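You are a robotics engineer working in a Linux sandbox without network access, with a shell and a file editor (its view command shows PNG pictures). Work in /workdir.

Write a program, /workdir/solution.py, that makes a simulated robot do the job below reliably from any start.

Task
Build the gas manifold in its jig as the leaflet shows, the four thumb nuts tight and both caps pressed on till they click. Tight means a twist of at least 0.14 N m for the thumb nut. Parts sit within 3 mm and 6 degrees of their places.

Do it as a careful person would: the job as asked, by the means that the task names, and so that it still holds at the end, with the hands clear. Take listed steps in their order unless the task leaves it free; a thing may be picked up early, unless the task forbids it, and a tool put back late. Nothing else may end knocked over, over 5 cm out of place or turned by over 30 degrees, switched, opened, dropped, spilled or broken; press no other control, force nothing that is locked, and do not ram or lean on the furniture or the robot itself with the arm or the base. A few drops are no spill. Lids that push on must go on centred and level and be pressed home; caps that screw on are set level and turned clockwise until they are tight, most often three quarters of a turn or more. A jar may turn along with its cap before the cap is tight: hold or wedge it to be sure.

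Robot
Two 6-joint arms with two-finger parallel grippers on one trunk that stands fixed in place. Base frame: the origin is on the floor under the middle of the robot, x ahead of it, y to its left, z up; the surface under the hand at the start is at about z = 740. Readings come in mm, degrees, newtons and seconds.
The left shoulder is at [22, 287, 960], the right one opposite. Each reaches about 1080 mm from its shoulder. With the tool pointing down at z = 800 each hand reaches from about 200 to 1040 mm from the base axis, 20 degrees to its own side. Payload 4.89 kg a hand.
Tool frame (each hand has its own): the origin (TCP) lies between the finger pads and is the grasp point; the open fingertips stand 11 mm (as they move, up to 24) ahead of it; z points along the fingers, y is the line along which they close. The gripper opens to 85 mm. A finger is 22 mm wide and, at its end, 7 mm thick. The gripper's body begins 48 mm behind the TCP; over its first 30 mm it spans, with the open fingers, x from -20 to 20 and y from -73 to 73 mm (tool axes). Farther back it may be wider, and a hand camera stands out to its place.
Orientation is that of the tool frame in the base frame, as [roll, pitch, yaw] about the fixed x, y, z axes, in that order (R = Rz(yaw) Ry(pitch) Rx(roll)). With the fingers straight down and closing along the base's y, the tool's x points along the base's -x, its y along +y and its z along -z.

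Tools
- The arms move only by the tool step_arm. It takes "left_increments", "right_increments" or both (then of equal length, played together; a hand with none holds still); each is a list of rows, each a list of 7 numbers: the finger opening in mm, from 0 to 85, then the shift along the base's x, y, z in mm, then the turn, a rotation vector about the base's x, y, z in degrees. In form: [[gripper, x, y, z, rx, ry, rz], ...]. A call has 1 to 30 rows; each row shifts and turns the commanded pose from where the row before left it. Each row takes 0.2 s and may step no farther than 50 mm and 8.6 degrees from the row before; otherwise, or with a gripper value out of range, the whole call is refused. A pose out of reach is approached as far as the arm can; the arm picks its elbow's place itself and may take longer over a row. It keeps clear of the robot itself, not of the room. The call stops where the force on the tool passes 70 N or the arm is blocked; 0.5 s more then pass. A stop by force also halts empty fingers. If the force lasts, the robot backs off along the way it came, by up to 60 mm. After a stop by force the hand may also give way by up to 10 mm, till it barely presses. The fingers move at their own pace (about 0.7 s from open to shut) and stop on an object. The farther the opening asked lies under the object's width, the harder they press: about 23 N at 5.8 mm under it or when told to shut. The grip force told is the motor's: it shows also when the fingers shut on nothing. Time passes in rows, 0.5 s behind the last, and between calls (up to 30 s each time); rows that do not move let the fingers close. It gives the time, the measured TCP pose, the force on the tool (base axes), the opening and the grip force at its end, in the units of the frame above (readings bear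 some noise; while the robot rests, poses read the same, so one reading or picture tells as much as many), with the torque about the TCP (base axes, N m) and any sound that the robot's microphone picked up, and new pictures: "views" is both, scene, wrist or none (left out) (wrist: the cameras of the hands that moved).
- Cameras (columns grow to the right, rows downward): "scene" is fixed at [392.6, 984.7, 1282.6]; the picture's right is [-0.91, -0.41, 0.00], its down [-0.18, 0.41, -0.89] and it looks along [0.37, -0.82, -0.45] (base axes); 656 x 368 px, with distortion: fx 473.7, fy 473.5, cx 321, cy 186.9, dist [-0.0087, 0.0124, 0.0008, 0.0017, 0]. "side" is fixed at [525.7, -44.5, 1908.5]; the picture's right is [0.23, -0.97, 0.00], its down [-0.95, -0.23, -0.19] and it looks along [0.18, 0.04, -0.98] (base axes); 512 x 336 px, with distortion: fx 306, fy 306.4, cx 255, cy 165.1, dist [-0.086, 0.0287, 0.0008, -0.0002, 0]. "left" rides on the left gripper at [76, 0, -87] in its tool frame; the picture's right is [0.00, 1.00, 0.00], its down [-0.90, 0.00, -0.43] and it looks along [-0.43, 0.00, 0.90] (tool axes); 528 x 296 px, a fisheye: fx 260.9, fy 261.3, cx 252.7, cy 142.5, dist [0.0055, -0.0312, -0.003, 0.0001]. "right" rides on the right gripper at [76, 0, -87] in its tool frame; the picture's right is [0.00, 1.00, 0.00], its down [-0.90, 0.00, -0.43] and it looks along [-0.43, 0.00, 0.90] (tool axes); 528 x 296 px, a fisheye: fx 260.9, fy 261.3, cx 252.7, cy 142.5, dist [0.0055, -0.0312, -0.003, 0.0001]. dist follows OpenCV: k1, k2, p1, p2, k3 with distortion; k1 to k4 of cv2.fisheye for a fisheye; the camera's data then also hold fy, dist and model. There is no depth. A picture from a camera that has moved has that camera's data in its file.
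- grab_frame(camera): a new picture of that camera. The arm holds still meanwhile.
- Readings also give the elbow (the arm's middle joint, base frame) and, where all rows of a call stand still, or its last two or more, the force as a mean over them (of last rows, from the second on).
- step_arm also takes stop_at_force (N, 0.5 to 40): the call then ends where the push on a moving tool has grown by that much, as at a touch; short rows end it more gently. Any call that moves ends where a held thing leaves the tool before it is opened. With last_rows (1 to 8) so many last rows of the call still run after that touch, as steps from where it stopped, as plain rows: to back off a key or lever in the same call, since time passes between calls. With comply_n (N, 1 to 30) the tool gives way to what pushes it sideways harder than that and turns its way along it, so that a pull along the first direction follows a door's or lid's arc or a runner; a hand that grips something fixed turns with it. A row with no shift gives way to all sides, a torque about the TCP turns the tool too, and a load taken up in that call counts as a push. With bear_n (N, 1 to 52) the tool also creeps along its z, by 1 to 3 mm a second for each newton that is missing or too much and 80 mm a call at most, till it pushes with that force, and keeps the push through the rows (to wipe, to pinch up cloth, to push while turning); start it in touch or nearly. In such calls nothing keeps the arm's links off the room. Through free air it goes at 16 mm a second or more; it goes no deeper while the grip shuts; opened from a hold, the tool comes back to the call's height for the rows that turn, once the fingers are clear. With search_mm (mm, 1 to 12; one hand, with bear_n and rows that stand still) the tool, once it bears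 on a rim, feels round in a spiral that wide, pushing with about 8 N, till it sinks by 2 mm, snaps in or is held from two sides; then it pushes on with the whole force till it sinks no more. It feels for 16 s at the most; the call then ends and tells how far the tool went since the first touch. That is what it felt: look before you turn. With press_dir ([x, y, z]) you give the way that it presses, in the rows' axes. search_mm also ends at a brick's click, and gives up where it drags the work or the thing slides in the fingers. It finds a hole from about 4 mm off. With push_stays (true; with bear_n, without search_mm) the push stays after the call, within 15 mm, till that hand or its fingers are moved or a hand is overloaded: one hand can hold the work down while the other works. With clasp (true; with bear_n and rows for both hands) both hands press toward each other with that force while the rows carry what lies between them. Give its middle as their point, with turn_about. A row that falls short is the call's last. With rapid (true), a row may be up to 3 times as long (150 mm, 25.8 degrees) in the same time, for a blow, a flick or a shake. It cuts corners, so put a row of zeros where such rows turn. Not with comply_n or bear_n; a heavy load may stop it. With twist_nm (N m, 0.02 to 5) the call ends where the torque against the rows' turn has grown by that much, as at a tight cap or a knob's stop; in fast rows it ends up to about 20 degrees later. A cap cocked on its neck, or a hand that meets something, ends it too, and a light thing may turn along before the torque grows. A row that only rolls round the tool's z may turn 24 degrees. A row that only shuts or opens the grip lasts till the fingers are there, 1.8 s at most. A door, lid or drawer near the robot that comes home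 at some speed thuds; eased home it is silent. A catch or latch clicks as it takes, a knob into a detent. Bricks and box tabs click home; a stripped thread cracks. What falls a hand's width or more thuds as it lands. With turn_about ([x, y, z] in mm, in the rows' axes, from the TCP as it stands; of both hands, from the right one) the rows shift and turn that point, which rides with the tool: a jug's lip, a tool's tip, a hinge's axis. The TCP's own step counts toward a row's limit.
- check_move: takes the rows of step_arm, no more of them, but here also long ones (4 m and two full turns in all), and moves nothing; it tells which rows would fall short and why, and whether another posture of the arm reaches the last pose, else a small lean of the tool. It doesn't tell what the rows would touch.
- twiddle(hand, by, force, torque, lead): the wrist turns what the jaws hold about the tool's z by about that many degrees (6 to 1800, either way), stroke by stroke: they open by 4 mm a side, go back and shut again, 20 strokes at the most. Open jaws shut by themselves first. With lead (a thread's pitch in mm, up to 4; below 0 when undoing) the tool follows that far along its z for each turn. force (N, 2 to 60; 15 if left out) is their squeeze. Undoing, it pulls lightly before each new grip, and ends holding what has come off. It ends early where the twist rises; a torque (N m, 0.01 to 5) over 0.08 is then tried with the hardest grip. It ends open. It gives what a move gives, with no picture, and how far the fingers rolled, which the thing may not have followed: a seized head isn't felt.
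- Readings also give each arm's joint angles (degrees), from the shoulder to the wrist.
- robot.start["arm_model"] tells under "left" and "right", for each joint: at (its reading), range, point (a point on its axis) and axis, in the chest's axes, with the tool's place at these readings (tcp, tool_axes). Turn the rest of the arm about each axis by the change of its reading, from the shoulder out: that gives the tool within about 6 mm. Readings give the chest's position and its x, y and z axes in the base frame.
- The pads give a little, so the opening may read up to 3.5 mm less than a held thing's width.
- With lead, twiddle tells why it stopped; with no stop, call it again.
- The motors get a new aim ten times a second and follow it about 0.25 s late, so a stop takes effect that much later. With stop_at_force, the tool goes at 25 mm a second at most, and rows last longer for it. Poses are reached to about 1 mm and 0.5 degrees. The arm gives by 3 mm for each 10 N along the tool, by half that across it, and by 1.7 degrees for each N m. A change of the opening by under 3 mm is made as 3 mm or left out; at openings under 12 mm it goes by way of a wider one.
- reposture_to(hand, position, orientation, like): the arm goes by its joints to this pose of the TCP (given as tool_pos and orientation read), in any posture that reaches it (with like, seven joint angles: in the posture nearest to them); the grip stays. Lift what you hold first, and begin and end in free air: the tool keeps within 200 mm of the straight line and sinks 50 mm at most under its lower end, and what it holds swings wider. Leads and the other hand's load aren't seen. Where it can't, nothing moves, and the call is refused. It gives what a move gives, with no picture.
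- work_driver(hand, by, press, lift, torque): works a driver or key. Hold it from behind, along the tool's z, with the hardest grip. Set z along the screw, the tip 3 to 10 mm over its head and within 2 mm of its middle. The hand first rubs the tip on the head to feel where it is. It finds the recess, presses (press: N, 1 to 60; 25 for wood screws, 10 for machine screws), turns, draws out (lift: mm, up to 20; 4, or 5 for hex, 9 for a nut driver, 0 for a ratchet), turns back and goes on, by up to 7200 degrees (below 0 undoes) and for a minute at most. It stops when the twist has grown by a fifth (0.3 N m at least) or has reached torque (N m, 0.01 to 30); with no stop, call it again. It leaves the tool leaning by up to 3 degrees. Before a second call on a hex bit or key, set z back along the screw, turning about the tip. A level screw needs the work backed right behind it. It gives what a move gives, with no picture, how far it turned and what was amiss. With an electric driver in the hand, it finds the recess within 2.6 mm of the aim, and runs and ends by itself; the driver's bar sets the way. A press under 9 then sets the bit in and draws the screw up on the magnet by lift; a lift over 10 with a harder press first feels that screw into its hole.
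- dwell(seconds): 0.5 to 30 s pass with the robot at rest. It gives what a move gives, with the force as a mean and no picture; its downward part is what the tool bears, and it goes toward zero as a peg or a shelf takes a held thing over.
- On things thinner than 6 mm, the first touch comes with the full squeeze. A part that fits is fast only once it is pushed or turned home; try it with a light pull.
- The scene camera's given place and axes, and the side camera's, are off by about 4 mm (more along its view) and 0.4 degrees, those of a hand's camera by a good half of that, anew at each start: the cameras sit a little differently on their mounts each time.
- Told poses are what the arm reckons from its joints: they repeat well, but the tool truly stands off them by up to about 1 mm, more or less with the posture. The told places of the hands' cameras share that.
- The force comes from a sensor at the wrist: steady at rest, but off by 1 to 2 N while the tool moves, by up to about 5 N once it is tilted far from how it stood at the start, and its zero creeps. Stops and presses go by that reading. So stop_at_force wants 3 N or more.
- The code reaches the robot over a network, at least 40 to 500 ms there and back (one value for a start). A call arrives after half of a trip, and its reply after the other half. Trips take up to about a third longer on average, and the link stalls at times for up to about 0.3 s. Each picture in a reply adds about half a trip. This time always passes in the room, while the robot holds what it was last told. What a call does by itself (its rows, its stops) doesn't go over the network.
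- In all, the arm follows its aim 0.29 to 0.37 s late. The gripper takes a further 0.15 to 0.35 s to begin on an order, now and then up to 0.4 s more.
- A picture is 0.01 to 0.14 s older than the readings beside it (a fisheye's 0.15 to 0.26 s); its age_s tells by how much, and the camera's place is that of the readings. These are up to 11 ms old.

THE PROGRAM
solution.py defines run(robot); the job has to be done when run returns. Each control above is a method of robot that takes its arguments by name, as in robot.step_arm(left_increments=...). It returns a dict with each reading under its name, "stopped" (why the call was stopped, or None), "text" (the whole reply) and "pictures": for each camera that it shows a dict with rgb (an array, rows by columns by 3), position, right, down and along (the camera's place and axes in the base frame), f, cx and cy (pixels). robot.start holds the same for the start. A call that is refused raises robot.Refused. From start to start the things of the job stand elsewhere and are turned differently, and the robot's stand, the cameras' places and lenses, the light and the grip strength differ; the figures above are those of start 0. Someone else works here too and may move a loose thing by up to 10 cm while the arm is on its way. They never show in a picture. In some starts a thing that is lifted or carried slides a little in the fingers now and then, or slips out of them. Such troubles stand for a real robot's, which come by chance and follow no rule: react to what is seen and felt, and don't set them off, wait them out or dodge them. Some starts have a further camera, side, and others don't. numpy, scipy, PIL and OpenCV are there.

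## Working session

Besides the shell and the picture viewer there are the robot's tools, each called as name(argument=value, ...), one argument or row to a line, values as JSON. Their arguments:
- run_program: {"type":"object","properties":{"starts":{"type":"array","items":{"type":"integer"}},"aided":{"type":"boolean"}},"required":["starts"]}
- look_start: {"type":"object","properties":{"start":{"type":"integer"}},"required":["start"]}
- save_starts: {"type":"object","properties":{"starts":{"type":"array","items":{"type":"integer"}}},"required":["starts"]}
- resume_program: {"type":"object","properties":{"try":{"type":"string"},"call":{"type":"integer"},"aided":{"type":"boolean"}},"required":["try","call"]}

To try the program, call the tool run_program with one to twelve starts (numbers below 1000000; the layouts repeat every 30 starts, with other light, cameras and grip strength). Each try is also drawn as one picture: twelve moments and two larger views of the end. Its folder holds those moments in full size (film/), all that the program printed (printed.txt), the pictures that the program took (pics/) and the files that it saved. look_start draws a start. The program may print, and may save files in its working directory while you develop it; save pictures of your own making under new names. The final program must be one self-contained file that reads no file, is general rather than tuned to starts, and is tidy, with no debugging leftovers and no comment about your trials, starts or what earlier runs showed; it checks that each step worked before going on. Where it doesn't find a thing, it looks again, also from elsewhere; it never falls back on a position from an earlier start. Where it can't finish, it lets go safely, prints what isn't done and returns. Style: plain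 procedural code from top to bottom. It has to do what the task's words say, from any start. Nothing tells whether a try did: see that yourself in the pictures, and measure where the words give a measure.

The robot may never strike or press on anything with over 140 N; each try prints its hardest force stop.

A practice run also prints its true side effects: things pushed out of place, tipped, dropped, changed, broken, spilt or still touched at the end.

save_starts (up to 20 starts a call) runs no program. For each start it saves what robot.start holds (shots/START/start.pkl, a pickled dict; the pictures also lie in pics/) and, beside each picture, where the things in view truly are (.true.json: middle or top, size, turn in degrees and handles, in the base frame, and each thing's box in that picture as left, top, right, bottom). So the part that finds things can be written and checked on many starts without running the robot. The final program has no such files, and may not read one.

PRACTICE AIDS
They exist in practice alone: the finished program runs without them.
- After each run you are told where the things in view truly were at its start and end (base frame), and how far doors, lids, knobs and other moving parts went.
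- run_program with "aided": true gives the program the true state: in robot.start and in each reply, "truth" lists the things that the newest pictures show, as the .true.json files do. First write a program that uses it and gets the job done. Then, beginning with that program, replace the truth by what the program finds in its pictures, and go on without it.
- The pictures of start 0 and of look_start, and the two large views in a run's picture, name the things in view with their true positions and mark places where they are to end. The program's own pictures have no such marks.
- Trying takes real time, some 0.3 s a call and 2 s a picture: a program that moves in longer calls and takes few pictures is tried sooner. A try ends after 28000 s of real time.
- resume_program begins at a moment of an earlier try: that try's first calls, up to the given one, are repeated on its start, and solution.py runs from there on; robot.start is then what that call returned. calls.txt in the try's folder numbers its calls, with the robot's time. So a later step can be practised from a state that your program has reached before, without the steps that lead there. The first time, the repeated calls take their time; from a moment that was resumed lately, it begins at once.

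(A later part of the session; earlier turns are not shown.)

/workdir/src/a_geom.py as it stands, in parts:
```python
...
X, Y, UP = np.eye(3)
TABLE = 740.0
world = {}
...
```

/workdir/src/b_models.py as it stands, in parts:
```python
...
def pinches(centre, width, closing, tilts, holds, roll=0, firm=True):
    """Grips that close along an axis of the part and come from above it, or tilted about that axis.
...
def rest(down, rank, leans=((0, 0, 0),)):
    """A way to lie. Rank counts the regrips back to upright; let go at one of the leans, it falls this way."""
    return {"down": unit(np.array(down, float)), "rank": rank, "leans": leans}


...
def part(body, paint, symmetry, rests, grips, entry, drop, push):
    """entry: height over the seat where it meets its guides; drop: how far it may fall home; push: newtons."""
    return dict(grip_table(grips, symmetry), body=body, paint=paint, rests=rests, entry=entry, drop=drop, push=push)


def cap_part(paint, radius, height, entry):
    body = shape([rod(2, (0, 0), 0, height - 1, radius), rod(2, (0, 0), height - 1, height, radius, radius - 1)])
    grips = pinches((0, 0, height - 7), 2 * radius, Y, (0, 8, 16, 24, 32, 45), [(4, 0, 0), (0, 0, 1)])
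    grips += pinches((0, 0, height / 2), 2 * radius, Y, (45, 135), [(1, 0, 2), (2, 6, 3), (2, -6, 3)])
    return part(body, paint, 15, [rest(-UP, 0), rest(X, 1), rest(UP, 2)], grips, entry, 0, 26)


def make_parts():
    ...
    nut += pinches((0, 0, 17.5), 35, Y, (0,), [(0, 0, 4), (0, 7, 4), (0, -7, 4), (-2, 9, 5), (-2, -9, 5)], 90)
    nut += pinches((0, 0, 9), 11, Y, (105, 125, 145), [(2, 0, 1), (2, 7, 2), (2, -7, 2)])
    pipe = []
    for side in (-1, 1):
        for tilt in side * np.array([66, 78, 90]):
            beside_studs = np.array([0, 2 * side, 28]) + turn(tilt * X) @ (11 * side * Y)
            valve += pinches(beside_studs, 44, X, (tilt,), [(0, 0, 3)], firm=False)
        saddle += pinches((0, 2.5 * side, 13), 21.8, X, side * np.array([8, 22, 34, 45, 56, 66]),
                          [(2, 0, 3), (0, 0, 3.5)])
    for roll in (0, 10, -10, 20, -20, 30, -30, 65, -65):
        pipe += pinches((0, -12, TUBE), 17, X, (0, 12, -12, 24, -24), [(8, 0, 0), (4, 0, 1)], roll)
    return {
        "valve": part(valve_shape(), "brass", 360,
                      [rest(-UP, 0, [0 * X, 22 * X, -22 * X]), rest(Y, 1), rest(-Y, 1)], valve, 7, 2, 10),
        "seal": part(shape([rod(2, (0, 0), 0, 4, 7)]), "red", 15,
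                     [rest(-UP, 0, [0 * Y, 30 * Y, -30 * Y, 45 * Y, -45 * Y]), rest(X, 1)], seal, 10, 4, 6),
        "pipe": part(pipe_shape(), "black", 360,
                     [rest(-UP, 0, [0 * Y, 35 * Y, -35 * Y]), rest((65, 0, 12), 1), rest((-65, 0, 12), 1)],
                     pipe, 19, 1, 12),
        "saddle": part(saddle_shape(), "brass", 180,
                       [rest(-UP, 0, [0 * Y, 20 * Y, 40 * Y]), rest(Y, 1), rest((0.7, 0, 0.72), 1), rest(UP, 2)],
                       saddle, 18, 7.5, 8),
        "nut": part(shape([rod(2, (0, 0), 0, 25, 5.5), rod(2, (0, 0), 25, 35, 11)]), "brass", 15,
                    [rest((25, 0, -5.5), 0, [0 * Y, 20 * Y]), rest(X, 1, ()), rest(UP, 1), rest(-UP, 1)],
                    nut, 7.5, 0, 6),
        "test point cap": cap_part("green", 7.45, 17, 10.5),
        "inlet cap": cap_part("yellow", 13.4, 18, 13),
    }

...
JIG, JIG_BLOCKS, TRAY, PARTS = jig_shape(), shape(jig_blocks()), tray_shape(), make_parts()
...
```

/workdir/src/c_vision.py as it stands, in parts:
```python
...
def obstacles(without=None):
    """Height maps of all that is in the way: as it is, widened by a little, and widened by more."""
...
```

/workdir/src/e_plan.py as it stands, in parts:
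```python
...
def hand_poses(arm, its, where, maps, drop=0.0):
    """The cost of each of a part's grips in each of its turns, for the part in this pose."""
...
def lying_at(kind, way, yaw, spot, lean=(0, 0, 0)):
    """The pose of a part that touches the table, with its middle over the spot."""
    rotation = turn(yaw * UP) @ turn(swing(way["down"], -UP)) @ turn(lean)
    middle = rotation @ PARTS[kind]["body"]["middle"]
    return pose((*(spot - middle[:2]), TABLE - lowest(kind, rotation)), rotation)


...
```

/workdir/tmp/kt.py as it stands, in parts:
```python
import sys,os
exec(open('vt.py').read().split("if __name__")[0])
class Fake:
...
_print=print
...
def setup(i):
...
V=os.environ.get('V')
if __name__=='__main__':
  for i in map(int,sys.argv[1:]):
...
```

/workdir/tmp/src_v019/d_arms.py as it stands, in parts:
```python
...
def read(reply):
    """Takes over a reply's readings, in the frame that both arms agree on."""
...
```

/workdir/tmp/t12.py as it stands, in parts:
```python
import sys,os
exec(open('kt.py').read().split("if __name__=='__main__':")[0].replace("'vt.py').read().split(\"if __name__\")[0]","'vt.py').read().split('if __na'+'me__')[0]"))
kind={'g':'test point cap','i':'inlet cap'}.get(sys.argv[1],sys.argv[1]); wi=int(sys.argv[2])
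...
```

```bash
cd /workdir; python - <<'EOF'
p='src/b_models.py'; s=open(p).read()
s=s.replace('''    grips += pinches((0, 0, height / 2), 2 * radius, Y, (45, 135), [(1, 0, 2), (2, 6, 3), (2, -6, 3)])
    return part(body, paint, 15, [rest(-UP, 0), rest(X, 1), rest(UP, 2)], grips, entry, 0, 26)''','''    grips += pinches((0, 0, height / 2), 2 * radius, Y, (45, 57, 68, 112, 123, 135),
                     [(3, 0, 2), (1, 0, 2.5), (-2, 0, 4)], firm=False)
    return part(body, paint, 15, [rest(-UP, 0, [0 * Y, 22 * Y, -22 * Y]), rest(X, 1), rest(UP, 2)], grips, entry, 0, 26)''')
s=s.replace('''                          [(2, 0, 3), (0, 0, 3.5)])
''','''                          [(2, 0, 3), (0, 0, 3.5)])
        saddle += pinches((0, 0, 14), 21.8, X, side * np.array([56, 68, 80]), [(2, 0, 3), (0, 0, 3.5)], firm=False)
''')
s=s.replace("30, -30, 65, -65)","30, -30, 70, -70)").replace("[0 * Y, 35 * Y, -35 * Y]","[0 * Y, 40 * Y, -40 * Y]")
s=s.replace("[rest(-UP, 0, [0 * Y, 20 * Y, 40 * Y]), rest(Y, 1), rest((0.7, 0, 0.72), 1), rest(UP, 2)],","[rest(-UP, 0, [0 * Y, 20 * Y, 40 * Y, 25 * X, -25 * X]), rest(Y, 1),\n                        rest((0.7, 0, 0.72), 1), rest(UP, 2)],")
open(p,'w').write(s)
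EOF
cd tmp; cat > t13.py <<'EOF'
import sys,os
exec(open('kt.py').read().split("if __name__=='__main__':")[0].replace("'vt.py').read().split(\"if __name__\")[0]","'vt.py').read().split('if __na'+'me__')[0]"))
setup(4); world['things']=[]; world['fixed'][:]=TABLE; maps=obstacles(); spot=np.array([690,100.])
for kind,its in PARTS.items():
    def C(way,lean,drop): return np.array([np.min([hand_poses(a,its,lying_at(kind,way,y,spot,lean),maps,drop).min(0) for a in world['arms']],0) for y in range(0,360,30)])
    pk=[C(w,(0,0,0),0) for w in its['rests']]
    pl=[np.min([C(w,l,2).min(0)+np.linalg.norm(l)/10 for l in w['leans']]+[np.inf+its['costs']],0) for w in its['rests']]
    for a,w in enumerate(its['rests']):
        for b,u in enumerate(its['rests']):
            if u['rank']<w['rank']:
                t=pk[a]+pl[b]+its['costs']; _print(kind,w['down'].round(1),'->',u['down'].round(1),'grips',np.isfinite(t.min(0)).sum()//2,'by yaw',t.min(1).round(0))
EOF
python t13.py
```

```text
valve [0. 1. 0.] -> [-0. -0. -1.] grips 2 by yaw [7. 7. 7. 7. 7. 7. 7. 7. 7. 7. 7. 7.]
valve [-0. -1. -0.] -> [-0. -0. -1.] grips 2 by yaw [7. 7. 7. 7. 7. 7. 7. 7. 7. 7. 7. 7.]
seal [1. 0. 0.] -> [-0. -0. -1.] grips 4 by yaw [8. 7. 7. 7. 7. 7. 7. 7. 7. 7. 7. 8.]
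pipe [1.  0.  0.2] -> [-0. -0. -1.] grips 8 by yaw [24. 24. 24. 24. 24. 24. 24. 24. 24. 24. 24. 24.]
pipe [-1.   0.   0.2] -> [-0. -0. -1.] grips 8 by yaw [24. 24. 24. 24. 24. 24. 24. 24. 24. 24. 24. 24.]
saddle [0. 1. 0.] -> [-0. -0. -1.] grips 14 by yaw [7. 7. 7. 7. 7. 7. 7. 7. 7. 7. 7. 7.]
saddle [0.7 0.  0.7] -> [-0. -0. -1.] grips 4 by yaw [10.  9.  9.  9.  9.  9.  9.  9.  9.  9.  9. 10.]
saddle [0. 0. 1.] -> [-0. -0. -1.] grips 0 by yaw [inf inf inf inf inf inf inf inf inf inf inf inf]
saddle [0. 0. 1.] -> [0. 1. 0.] grips 0 by yaw [inf inf inf inf inf inf inf inf inf inf inf inf]
saddle [0. 0. 1.] -> [0.7 0.  0.7] grips 7 by yaw [2. 2. 2. 2. 2. 2. 2. 2. 2. 2. 2. 2.]
nut [1. 0. 0.] -> [ 1.   0.  -0.2] grips 33 by yaw [2. 2. 2. 2. 2. 2. 2. 2. 2. 2. 2. 2.]
nut [0. 0. 1.] -> [ 1.   0.  -0.2] grips 6 by yaw [6. 6. 6. 6. 6. 6. 6. 6. 6. 6. 6. 6.]
nut [-0. -0. -1.] -> [ 1.   0.  -0.2] grips 17 by yaw [2. 2. 2. 2. 2. 2. 2. 2. 2. 2. 2. 2.]
test point cap [1. 0. 0.] -> [-0. -0. -1.] grips 5 by yaw [7. 7. 7. 7. 7. 6. 6. 6. 6. 7. 7. 7.]
test point cap [0. 0. 1.] -> [-0. -0. -1.] grips 0 by yaw [inf inf inf inf inf inf inf inf inf inf inf inf]
test point cap [0. 0. 1.] -> [1. 0. 0.] grips 1 by yaw [7. 7. 7. 7. 7. 7. 7. 7. 7. 7. 7. 7.]
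inlet cap [1. 0. 0.] -> [-0. -0. -1.] grips 13 by yaw [4. 3. 3. 4. 3. 3. 3. 3. 3. 3. 4. 5.]
inlet cap [0. 0. 1.] -> [-0. -0. -1.] grips 0 by yaw [inf inf inf inf inf inf inf inf inf inf inf inf]
inlet cap [0. 0. 1.] -> [1. 0. 0.] grips 2 by yaw [6. 6. 6. 6. 6. 6. 6. 6. 6. 6. 6. 6.]
```

```bash
cd /workdir; ls; wc -l src/*; cat build.sh
```

```text
build.sh
old
pics
runs
shots
solution.py
src
start0
tmp
  162 src/a_geom.py
  197 src/b_models.py
  563 src/c_vision.py
  208 src/d_arms.py
  160 src/e_plan.py
  387 src/f_job.py
   25 src/y_drop.py
    7 src/y_notight.py
    5 src/y_survey.py
   87 src/z_dev.py
 1801 total
#!/bin/bash
# usage: build.sh [final | extra dev files]
cd /workdir
if [ "$1" = final ]; then cat src/[a-f]_*.py > solution.py; else cat src/[a-f]_*.py src/z_dev.py "$@" > solution.py; fi
python -c "exec(open('solution.py').read())" && wc -l solution.py
```

```bash
cd /workdir; cat src/a_geom.py src/b_models.py
```

```text
"""Builds the gas manifold in its jig.

The hand cameras survey the table and are calibrated on the jig. Then, in the leaflet's
order, each part is found, looked at from close by, gripped, felt into its seat and checked.
Lengths are in mm, angles in degrees, and poses are 4 x 4 matrices in the base frame.
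"""
import functools
import itertools
import math
import re

import cv2
import numpy as np
from scipy import ndimage
from scipy.spatial.transform import Rotation

X, Y, UP = np.eye(3)
TABLE = 740.0
world = {}


# ---------------------------------------------------------------- poses

def turn(vector):
    """Rotation matrix of a rotation vector in degrees."""
    return cv2.Rodrigues(np.radians(np.asarray(vector, float)))[0]


def turn_vector(matrix):
    return Rotation.from_matrix(matrix).as_rotvec(degrees=True)


def pose(position=(0, 0, 0), rotation=None):
    result = np.eye(4)
    result[:3, 3] = position
    if rotation is not None:
        result[:3, :3] = rotation
    return result


def yawed(degrees, position=(0, 0, 0)):
    return pose(position, turn(degrees * UP))


def inverse(p):
    return pose(-p[:3, :3].T @ p[:3, 3], p[:3, :3].T)


def apply(p, points):
    return np.asarray(points, float) @ p[:3, :3].T + p[:3, 3]


def shifted(p, shift):
    return pose(p[:3, 3] + shift, p[:3, :3])


def turned_about(p, vector, point):
    rotation = turn(vector)
    return pose(point + rotation @ (p[:3, 3] - point), rotation @ p[:3, :3])


def unit(v):
    return v / (np.linalg.norm(v, axis=-1, keepdims=True) + 1e-12)


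def angle(a, b):
    return np.degrees(np.arccos(np.clip((unit(a) * unit(b)).sum(-1), -1, 1)))


def swing(a, b):
    """The shortest rotation vector that turns direction a into b."""
    axis = np.cross(a, b)
    return (unit(axis) if axis.any() else X) * angle(a, b)


def distance(a, b):
    return float(np.linalg.norm(np.subtract(a, b)))


def ramp(value, low, high):
    return np.clip((value - low) / (high - low), 0, 1)


# ---------------------------------------------------------------- shapes

def extrude(outline, axis, start, end):
    """A convex solid is a pair of matching polygons."""
    outline = np.array(outline, float)
    return np.array([np.insert(outline, axis, start, 1), np.insert(outline, axis, end, 1)])


def box(x, y, z):
    return extrude([(x[0], y[0]), (x[1], y[0]), (x[1], y[1]), (x[0], y[1])], 2, *z)


def circle(centre, radius, sides=20):
    a = 2 * np.pi * (np.arange(sides) + 0.5) / sides
    return np.array(centre, float) + radius * np.c_[np.cos(a), np.sin(a)]


def rod(axis, centre, start, end, radius, end_radius=None):
    """Cylinder or cone along a coordinate axis."""
    return np.array([np.insert(circle(centre, radius), axis, start, 1),
                     np.insert(circle(centre, end_radius or radius), axis, end, 1)])


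def shape(solids, rings=(), spacing=2.0):
    """Face planes and edge samples of convex solids; rings (x, y, z, radius) are marks on top faces."""
    planes, skins, samples = [], [], []
    for low, high in solids:
        sides = np.arange(len(low))
        after = np.roll(sides, -1)
        normals = unit(np.vstack([np.cross(low[after] - low, high - low),
                                  [np.cross(end[1] - end[0], end[2] - end[1]) for end in (low, high)]]))
        on_face = np.vstack([low, low[0], high[0]])
        normals *= np.sign(((on_face - (low + high).mean(0) / 2) * normals).sum(1))[:, None]
        planes.append(np.c_[normals, (normals * on_face).sum(1)])
        start, end = np.vstack([low, high, low]), np.vstack([low[after], high[after], high])
        face1 = normals[np.tile(sides, 3)]
        face2 = normals[np.r_[0 * sides - 2, 0 * sides - 1, np.roll(sides, 1)]]
        counts = np.maximum(np.round(np.linalg.norm(end - start, axis=1) / spacing), 1).astype(int)
        edge = np.repeat(np.arange(len(counts)), counts)
        share = np.concatenate([(np.arange(count) + 0.5) / count for count in counts])
        points = start[edge] + (end - start)[edge] * share[:, None]
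        samples.append(np.c_[points, unit(end - start)[edge], face1[edge], face2[edge]])
        skins.append(np.vstack([low, high, points[counts[edge] * spacing > 60][::3]]))
    for x, y, z, radius in rings:
        samples += [[[x + radius * u, y + radius * v, z, -v, u, 0, *UP, u, v, 0]] for u, v in circle((0, 0), 1)]
    points, along, face1, face2 = np.split(np.vstack(samples), 4, 1)
    skin = np.vstack(skins)
    return {"planes": planes, "all_planes": np.vstack(planes),
            "first_planes": np.cumsum([0] + [len(p) for p in planes[:-1]]),
            "skin": skin, "skin_cuts": np.cumsum([len(s) for s in skins[:-1]], dtype=int),
            "points": points, "along": along, "face1": face1, "face2": face2,
            "middle": points.mean(0), "radius": np.linalg.norm(skin - points.mean(0), axis=1).max()}


def hidden(body, points, eye):
    """Which points the body hides from the eye (all in the body's frame)."""
    normals, offsets = body["all_planes"][:, :3], body["all_planes"][:, 3] - 0.15
    rate = unit(eye - points) @ normals.T
    rate[np.abs(rate) < 1e-9] = 1e-9
    crossing = (offsets - points @ normals.T) / rate
    enter = np.maximum.reduceat(np.where(rate < 0, crossing, 0), body["first_planes"], 1)
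    leave = np.minimum.reduceat(np.where(rate > 0, crossing, 1e6), body["first_planes"], 1)
    return (np.maximum(enter, 0) < leave).any(1)


def visible_edges(body, eye, outline_only):
    """The edge samples that show from the eye, and the direction that leads off the body at each."""
    towards = unit(eye - body["points"])
    front1, front2 = ((towards * body[face]).sum(1) > 0 for face in ("face1", "face2"))
    sharp = (body["face1"] * body["face2"]).sum(1) < 0.6
    index = np.flatnonzero((front1 != front2) | (front1 & sharp & (not outline_only)))
    points, towards = body["points"][index], towards[index]
    outward = unit(np.cross(towards, body["along"][index]))
    outward *= np.sign((outward * (body["face1"] + body["face2"])[index]).sum(1))[:, None]
    probes = points + 0.4 * outward - 500 * unit(eye - points - 0.4 * outward) if outline_only else points
    shown = ~hidden(body, probes, eye)
    return points[shown], outward[shown]


# ---------------------------------------------------------------- the things of the job

POCKETS = (112.5, 37.5, -37.5, -112.5)
PLATE_TOP, VALVE_TOP, REST_TOP, TRAY_TOP, PEG_SHOULDER = 12.0, 38.0, 33.3, 8.0, 22.0
STUD, TEST_POINT, INLET, TUBE = 19.5, 145.5, -197.0, 17.2
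NUT_TOP, THREAD_LENGTH, THREAD_LEAD, TIGHT = 74.85, 4.7, 0.8, 0.2


def jig_blocks():
    """The blue pockets, pipe rests and end stop. The origin lies amid the pockets."""
    solids = [extrude([(181.4, 12), (191.6, 12), (191.6, 59), (185.2, 59), (181.4, 53.4)], 0, -12, 12)]
    for s in (-1, 1):
        wall = np.array([(0, 12), (6, 12), (6, 19), (1.4, 19), (0, 16.6)]) * (s, 1)
        for y in POCKETS:
            solids += [extrude(wall + (y + s * 12.6, 0), 0, -33.6, 33.6),
                       extrude(wall + (s * 27.6, 0), 1, y - 12.6, y + 12.6)]
        ear = np.array([(22.9, REST_TOP), (29.8, REST_TOP), (29.8, 45), (25.65, 45), (22.9, 40.6)])
        solids.append(box((-29.8, 29.8), (s * 149.2, s * 170.8), (12, REST_TOP)))
        solids += [extrude(ear * (side, 1), 1, s * 149.2, s * 170.8) for side in (-1, 1)]
    return solids


def jig_shape():
    screws = [(x, y, PLATE_TOP + 0.5, 4.35) for x in (-57, 57) for y in (-213.5, 188.5)]
    return shape([box((-65, 65), (-221.5, 196.5), (0, PLATE_TOP))] + jig_blocks(), screws, 3.0)


def tray_shape():
    solids = [box((-49.4, 49.4), (-84.5, 84.5), (0, TRAY_TOP))]
    for y in (-60, -20, 20, 60):
        solids += [rod(2, (-26, y), TRAY_TOP, PEG_SHOULDER, 4.3), rod(2, (-26, y), PEG_SHOULDER, 28, 3),
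                   rod(2, (22.4, y), TRAY_TOP, 16, 2)]
    return shape(solids, [(x, y, TRAY_TOP + 0.5, 4.35) for x in (-41, 41) for y in (-76.2, 76.2)], 3.0)


def valve_shape():
    """The long spindle points along -x."""
    def slab(x, y, z, chamfer):
        corners = [(x - chamfer, -y), (x, chamfer - y), (x, y - chamfer), (x - chamfer, y)]
        return [(s * u, s * v, z) for s in (1, -1) for u, v in corners]
    axis = (0, 16.3)
    return shape([np.array([slab(26.9, 12, 0, 2), slab(26.9, 12, 24, 2)]),
                  np.array([slab(26.9, 12, 24, 2), slab(24.9, 10, 26, 0.8)]),
                  rod(0, axis, -26.9, -36, 7.7), rod(0, axis, -36, -58.3, 3.6),
                  rod(0, axis, 26.9, 34, 6.6), rod(0, axis, 34, 43.2, 5), rod(2, (0, 0), 26, 36, 3.2),
                  rod(2, (-STUD, 0), 26, 35, 2.35), rod(2, (STUD, 0), 26, 40, 2.5)])


def saddle_shape():
    solids = [box((-6, 6), (-9, 9), (21.15, 23))]
    for s in (-1, 1):
        solids += [box((s * 9.05, s * 10.9), (-9, 9), (0, 17.5)), box((s * 10.9, s * 13.5), (-9, 9), (0, 1.85)),
                   extrude([(s * 10.9, 17.5), (s * 6, 23), (s * 5.3, 21.15), (s * 9.05, 16.8)], 1, -9, 9),
                   rod(2, (s * STUD, 0), 0, 1.85, 8.17)]
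    return shape(solids)


def pipe_shape():
    """The origin lies between the feet, and the closed end points along +y."""
    def section(a):
        return [(u, INLET + 13 - (13 + v) * np.sin(a), TUBE + 13 - (13 + v) * np.cos(a)) for u, v in circle((0, 0), 8.2)]
    cuts = np.linspace(INLET + 13, 172, 10)
    solids = [rod(1, (0, TUBE), start, end, 8.2) for start, end in zip(cuts, cuts[1:])]
    solids += [np.array([section(a), section(a + np.pi / 6)]) for a in np.arange(3) * np.pi / 6]
    solids += [box((-22, 22), (y - 7.5, y + 7.5), (0, 2)) for y in (-160, 160)]
    return shape(solids + [rod(1, (0, TUBE), 172, 181, 8.8), rod(2, (0, INLET), TUBE + 13, 45, 8.2),
                           rod(2, (0, INLET), 45, 66.5, 10), rod(2, (0, TEST_POINT), 22, 29, 7),
                           rod(2, (0, TEST_POINT), 29, 41.5, 4.2)], spacing=3.0)


def fingertip(opening):
    """How far the fingertips stand ahead of the TCP."""
    return float(np.interp(opening, [0, 20, 30, 40, 60, 85], [23.8, 24.1, 23.3, 22.1, 18.7, 10.5]))


@functools.lru_cache(None)
def gripper(opening):
    """Shapes of the fingers, of their links and of the bulk of the hand, in the tool frame."""
    y, z = opening / 2, fingertip(opening)
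    knuckle = np.interp(opening, [0, 40, 85], [62, 67, 72]), np.interp(opening, [0, 40, 85], [-62, -72, -90])
    fingers, links = [], []
    for s in (-1, 1):
        fingers += [box((-11, 11), (s * y, s * (y + 7)), (z - 38, z)),
                    box((-9, 9), (s * (y + 7), s * (y + 12.5)), (z - 38, z - 5))]
        follower = [(y - 1, z - 38), (y + 13, z - 38), (y + 34, z - 45), (y + 36, z - 56), (y - 1, z - 56)]
        coupler = [(y + 34, z - 45), knuckle, (knuckle[0] - 14, knuckle[1]), (y + 22, z - 52)]
        inner = [(y - 1, z - 46), (y + 14, z - 46), (24, -80), (5, -80)]
        links += [extrude(np.array(outline) * (s, 1), 0, -half, half)
                  for outline, half in ((follower, 14), (coupler, 12), (inner, 19.5))]
    links.append(box((-15, 15), (-25, 25), (-70, -48)))
    bulk = [box((-20, 20), (-40, 40), (-100, -66)), rod(2, (0, 0), -200, -100, 40),
            box((-55, -29), (-19, 19), (-120, -80)),
            extrude([(64, -94), (89, -82), (100, -105), (38, -126), (38, -114)], 1, -14, 14)]
    return {"tips": shape(fingers, spacing=3.5)["points"], "in_view": shape(fingers + links, spacing=50.0),
            "bulk": shape(links + bulk, spacing=12.0)["points"]}


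def pinches(centre, width, closing, tilts, holds, roll=0, firm=True):
    """Grips that close along an axis of the part and come from above it, or tilted about that axis.

    A hold tells how far the pads reach past the centre, how far they stand aside, and its cost.
    The part may turn in a grip that isn't firm, so that one is no good for seating it.
    """
    grips = []
    for tilt in tilts:
        rolled = turn(roll * np.cross(closing, UP))
        z = rolled @ turn(tilt * closing) @ -UP
        for y in (rolled @ closing, rolled @ -closing):
            x = np.cross(y, z)
            for depth, aside, cost in holds:
                tcp = centre + (depth - fingertip(width)) * z + aside * x
                grips.append({"tool": pose(tcp, np.c_[x, y, z]), "width": width, "cost": cost,
                              "centre": np.array(centre, float), "firm": firm})
    return grips


def rest(down, rank, leans=((0, 0, 0),)):
    """A way to lie. Rank counts the regrips back to upright; let go at one of the leans, it falls this way."""
    return {"down": unit(np.array(down, float)), "rank": rank, "leans": leans}


def grip_table(grips, symmetry):
    return {"grips": grips, "symmetry": symmetry, "turns": np.array([yawed(a) for a in range(0, 360, symmetry)]),
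            **{key + "s": np.array([grip[key] for grip in grips]) for key in ("tool", "width", "cost", "firm")}}


def part(body, paint, symmetry, rests, grips, entry, drop, push):
    """entry: height over the seat where it meets its guides; drop: how far it may fall home; push: newtons."""
    return dict(grip_table(grips, symmetry), body=body, paint=paint, rests=rests, entry=entry, drop=drop, push=push)


def cap_part(paint, radius, height, entry):
    body = shape([rod(2, (0, 0), 0, height - 1, radius), rod(2, (0, 0), height - 1, height, radius, radius - 1)])
    grips = pinches((0, 0, height - 7), 2 * radius, Y, (0, 8, 16, 24, 32, 45), [(4, 0, 0), (0, 0, 1)])
    grips += pinches((0, 0, height / 2), 2 * radius, Y, (45, 57, 68, 112, 123, 135),
                     [(3, 0, 2), (1, 0, 2.5), (-2, 0, 4)], firm=False)
    return part(body, paint, 15, [rest(-UP, 0, [0 * Y, 22 * Y, -22 * Y]), rest(X, 1), rest(UP, 2)], grips, entry, 0, 26)


def make_parts():
    corners = [(2, 7, 2), (2, -7, 2)]
    valve = pinches((0, 0, 17), 24, Y, (0, 10, -10, 20, -20, 30, -30, 40, -40), [(6, 0, 0), (1, 0, 1)])
    seal = pinches((0, 0, 2), 14, Y, (0, 8, 16, 24, 32), [(3.2, 0, 0), (3, 6, 0.8), (3, -6, 0.8), (1.2, 0, 3)])
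    seal += pinches((0, 0, 2), 14, Y, (60, 75, 90, 105, 120), [(2, 0, 2)] + corners, firm=False)
    saddle = pinches((0, 0, 17), 18, Y, (0, 10, 20, 30, 40, 48), [(2, 0, 0), (-1, 0, 1)])
    saddle += pinches((0, 0, 12), 18, Y, (55, 70, 85, 100, 115, 130, 145, 180), [(3, 0, 1)] + corners)
    nut = pinches((0, 0, 30), 22, Y, (0, 20, 28, 35, 42, 50), [(4, 0, 0), (1.5, 0, 1)] + corners)
    nut += pinches((0, 0, 30), 22, Y, (62, 77, 95, 112, 125, 137), [(4, 0, 3), (2, 7, 3.5), (2, -7, 3.5)])
    nut += pinches((0, 0, 17.5), 35, Y, (0,), [(0, 0, 4), (0, 7, 4), (0, -7, 4), (-2, 9, 5), (-2, -9, 5)], 90)
    nut += pinches((0, 0, 9), 11, Y, (105, 125, 145), [(2, 0, 1), (2, 7, 2), (2, -7, 2)])
    pipe = []
    for side in (-1, 1):
        for tilt in side * np.array([66, 78, 90]):
            beside_studs = np.array([0, 2 * side, 28]) + turn(tilt * X) @ (11 * side * Y)
            valve += pinches(beside_studs, 44, X, (tilt,), [(0, 0, 3)], firm=False)
        saddle += pinches((0, 2.5 * side, 13), 21.8, X, side * np.array([8, 22, 34, 45, 56, 66]),
                          [(2, 0, 3), (0, 0, 3.5)])
        saddle += pinches((0, 0, 14), 21.8, X, side * np.array([56, 68, 80]), [(2, 0, 3), (0, 0, 3.5)], firm=False)
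    for roll in (0, 10, -10, 20, -20, 30, -30, 70, -70):
        pipe += pinches((0, -12, TUBE), 17, X, (0, 12, -12, 24, -24), [(8, 0, 0), (4, 0, 1)], roll)
    return {
        "valve": part(valve_shape(), "brass", 360,
                      [rest(-UP, 0, [0 * X, 22 * X, -22 * X]), rest(Y, 1), rest(-Y, 1)], valve, 7, 2, 10),
        "seal": part(shape([rod(2, (0, 0), 0, 4, 7)]), "red", 15,
                     [rest(-UP, 0, [0 * Y, 30 * Y, -30 * Y, 45 * Y, -45 * Y]), rest(X, 1)], seal, 10, 4, 6),
        "pipe": part(pipe_shape(), "black", 360,
                     [rest(-UP, 0, [0 * Y, 40 * Y, -40 * Y]), rest((65, 0, 12), 1), rest((-65, 0, 12), 1)],
                     pipe, 19, 1, 12),
        "saddle": part(saddle_shape(), "brass", 180,
                       [rest(-UP, 0, [0 * Y, 20 * Y, 40 * Y, 25 * X, -25 * X]), rest(Y, 1),
                        rest((0.7, 0, 0.72), 1), rest(UP, 2)],
                       saddle, 18, 7.5, 8),
        "nut": part(shape([rod(2, (0, 0), 0, 25, 5.5), rod(2, (0, 0), 25, 35, 11)]), "brass", 15,
                    [rest((25, 0, -5.5), 0, [0 * Y, 20 * Y]), rest(X, 1, ()), rest(UP, 1), rest(-UP, 1)],
                    nut, 7.5, 0, 6),
        "test point cap": cap_part("green", 7.45, 17, 10.5),
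        "inlet cap": cap_part("yellow", 13.4, 18, 13),
    }


def make_seats():
    """Where the parts go in the jig's frame, in the leaflet's order. A nut's seat is the top of its thread."""
    places = [("valve", (0, y, PLATE_TOP)) for y in POCKETS] + [("seal", (0, y, VALVE_TOP)) for y in POCKETS]
    places += [("pipe", (0, 0, REST_TOP))] + [("saddle", (0, y, VALVE_TOP)) for y in POCKETS]
    places += [("nut", (STUD, y, NUT_TOP + THREAD_LENGTH - 35)) for y in POCKETS]
    places += [("test point cap", (0, TEST_POINT, 64.5)), ("inlet cap", (0, INLET, 87))]
    return [{"kind": kind, "place": np.array(place, float), "thing": None, "searches": 0, "looks": 0, "done": False}
            for kind, place in places]


JIG, JIG_BLOCKS, TRAY, PARTS = jig_shape(), shape(jig_blocks()), tray_shape(), make_parts()
LEAFLET = shape([extrude([(0, 0), (190, 0), (150, 260)], 1, -210, 210)], spacing=8.0)
TRAY_SEALS = shape([rod(2, (-26, y), PEG_SHOULDER, PEG_SHOULDER + 4, 6) for y in (-60, -20, 20, 60)])
PIPE_INLET = shape([rod(2, (0, INLET), TUBE, 66.5, 8)])
PROBE = grip_table([grip for tilt in (0, 3, 6) for grip in pinches((0, 0, 0), 0, Y, (tilt,), [(-0.19 * tilt, 0, tilt)])], 30)
TWIST = grip_table([grip for tilt in (0, 1.5, 3) for grip in pinches((0, 0, 30), 22, Y, (tilt,), [(3.5, 0, tilt)])], 30)
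```

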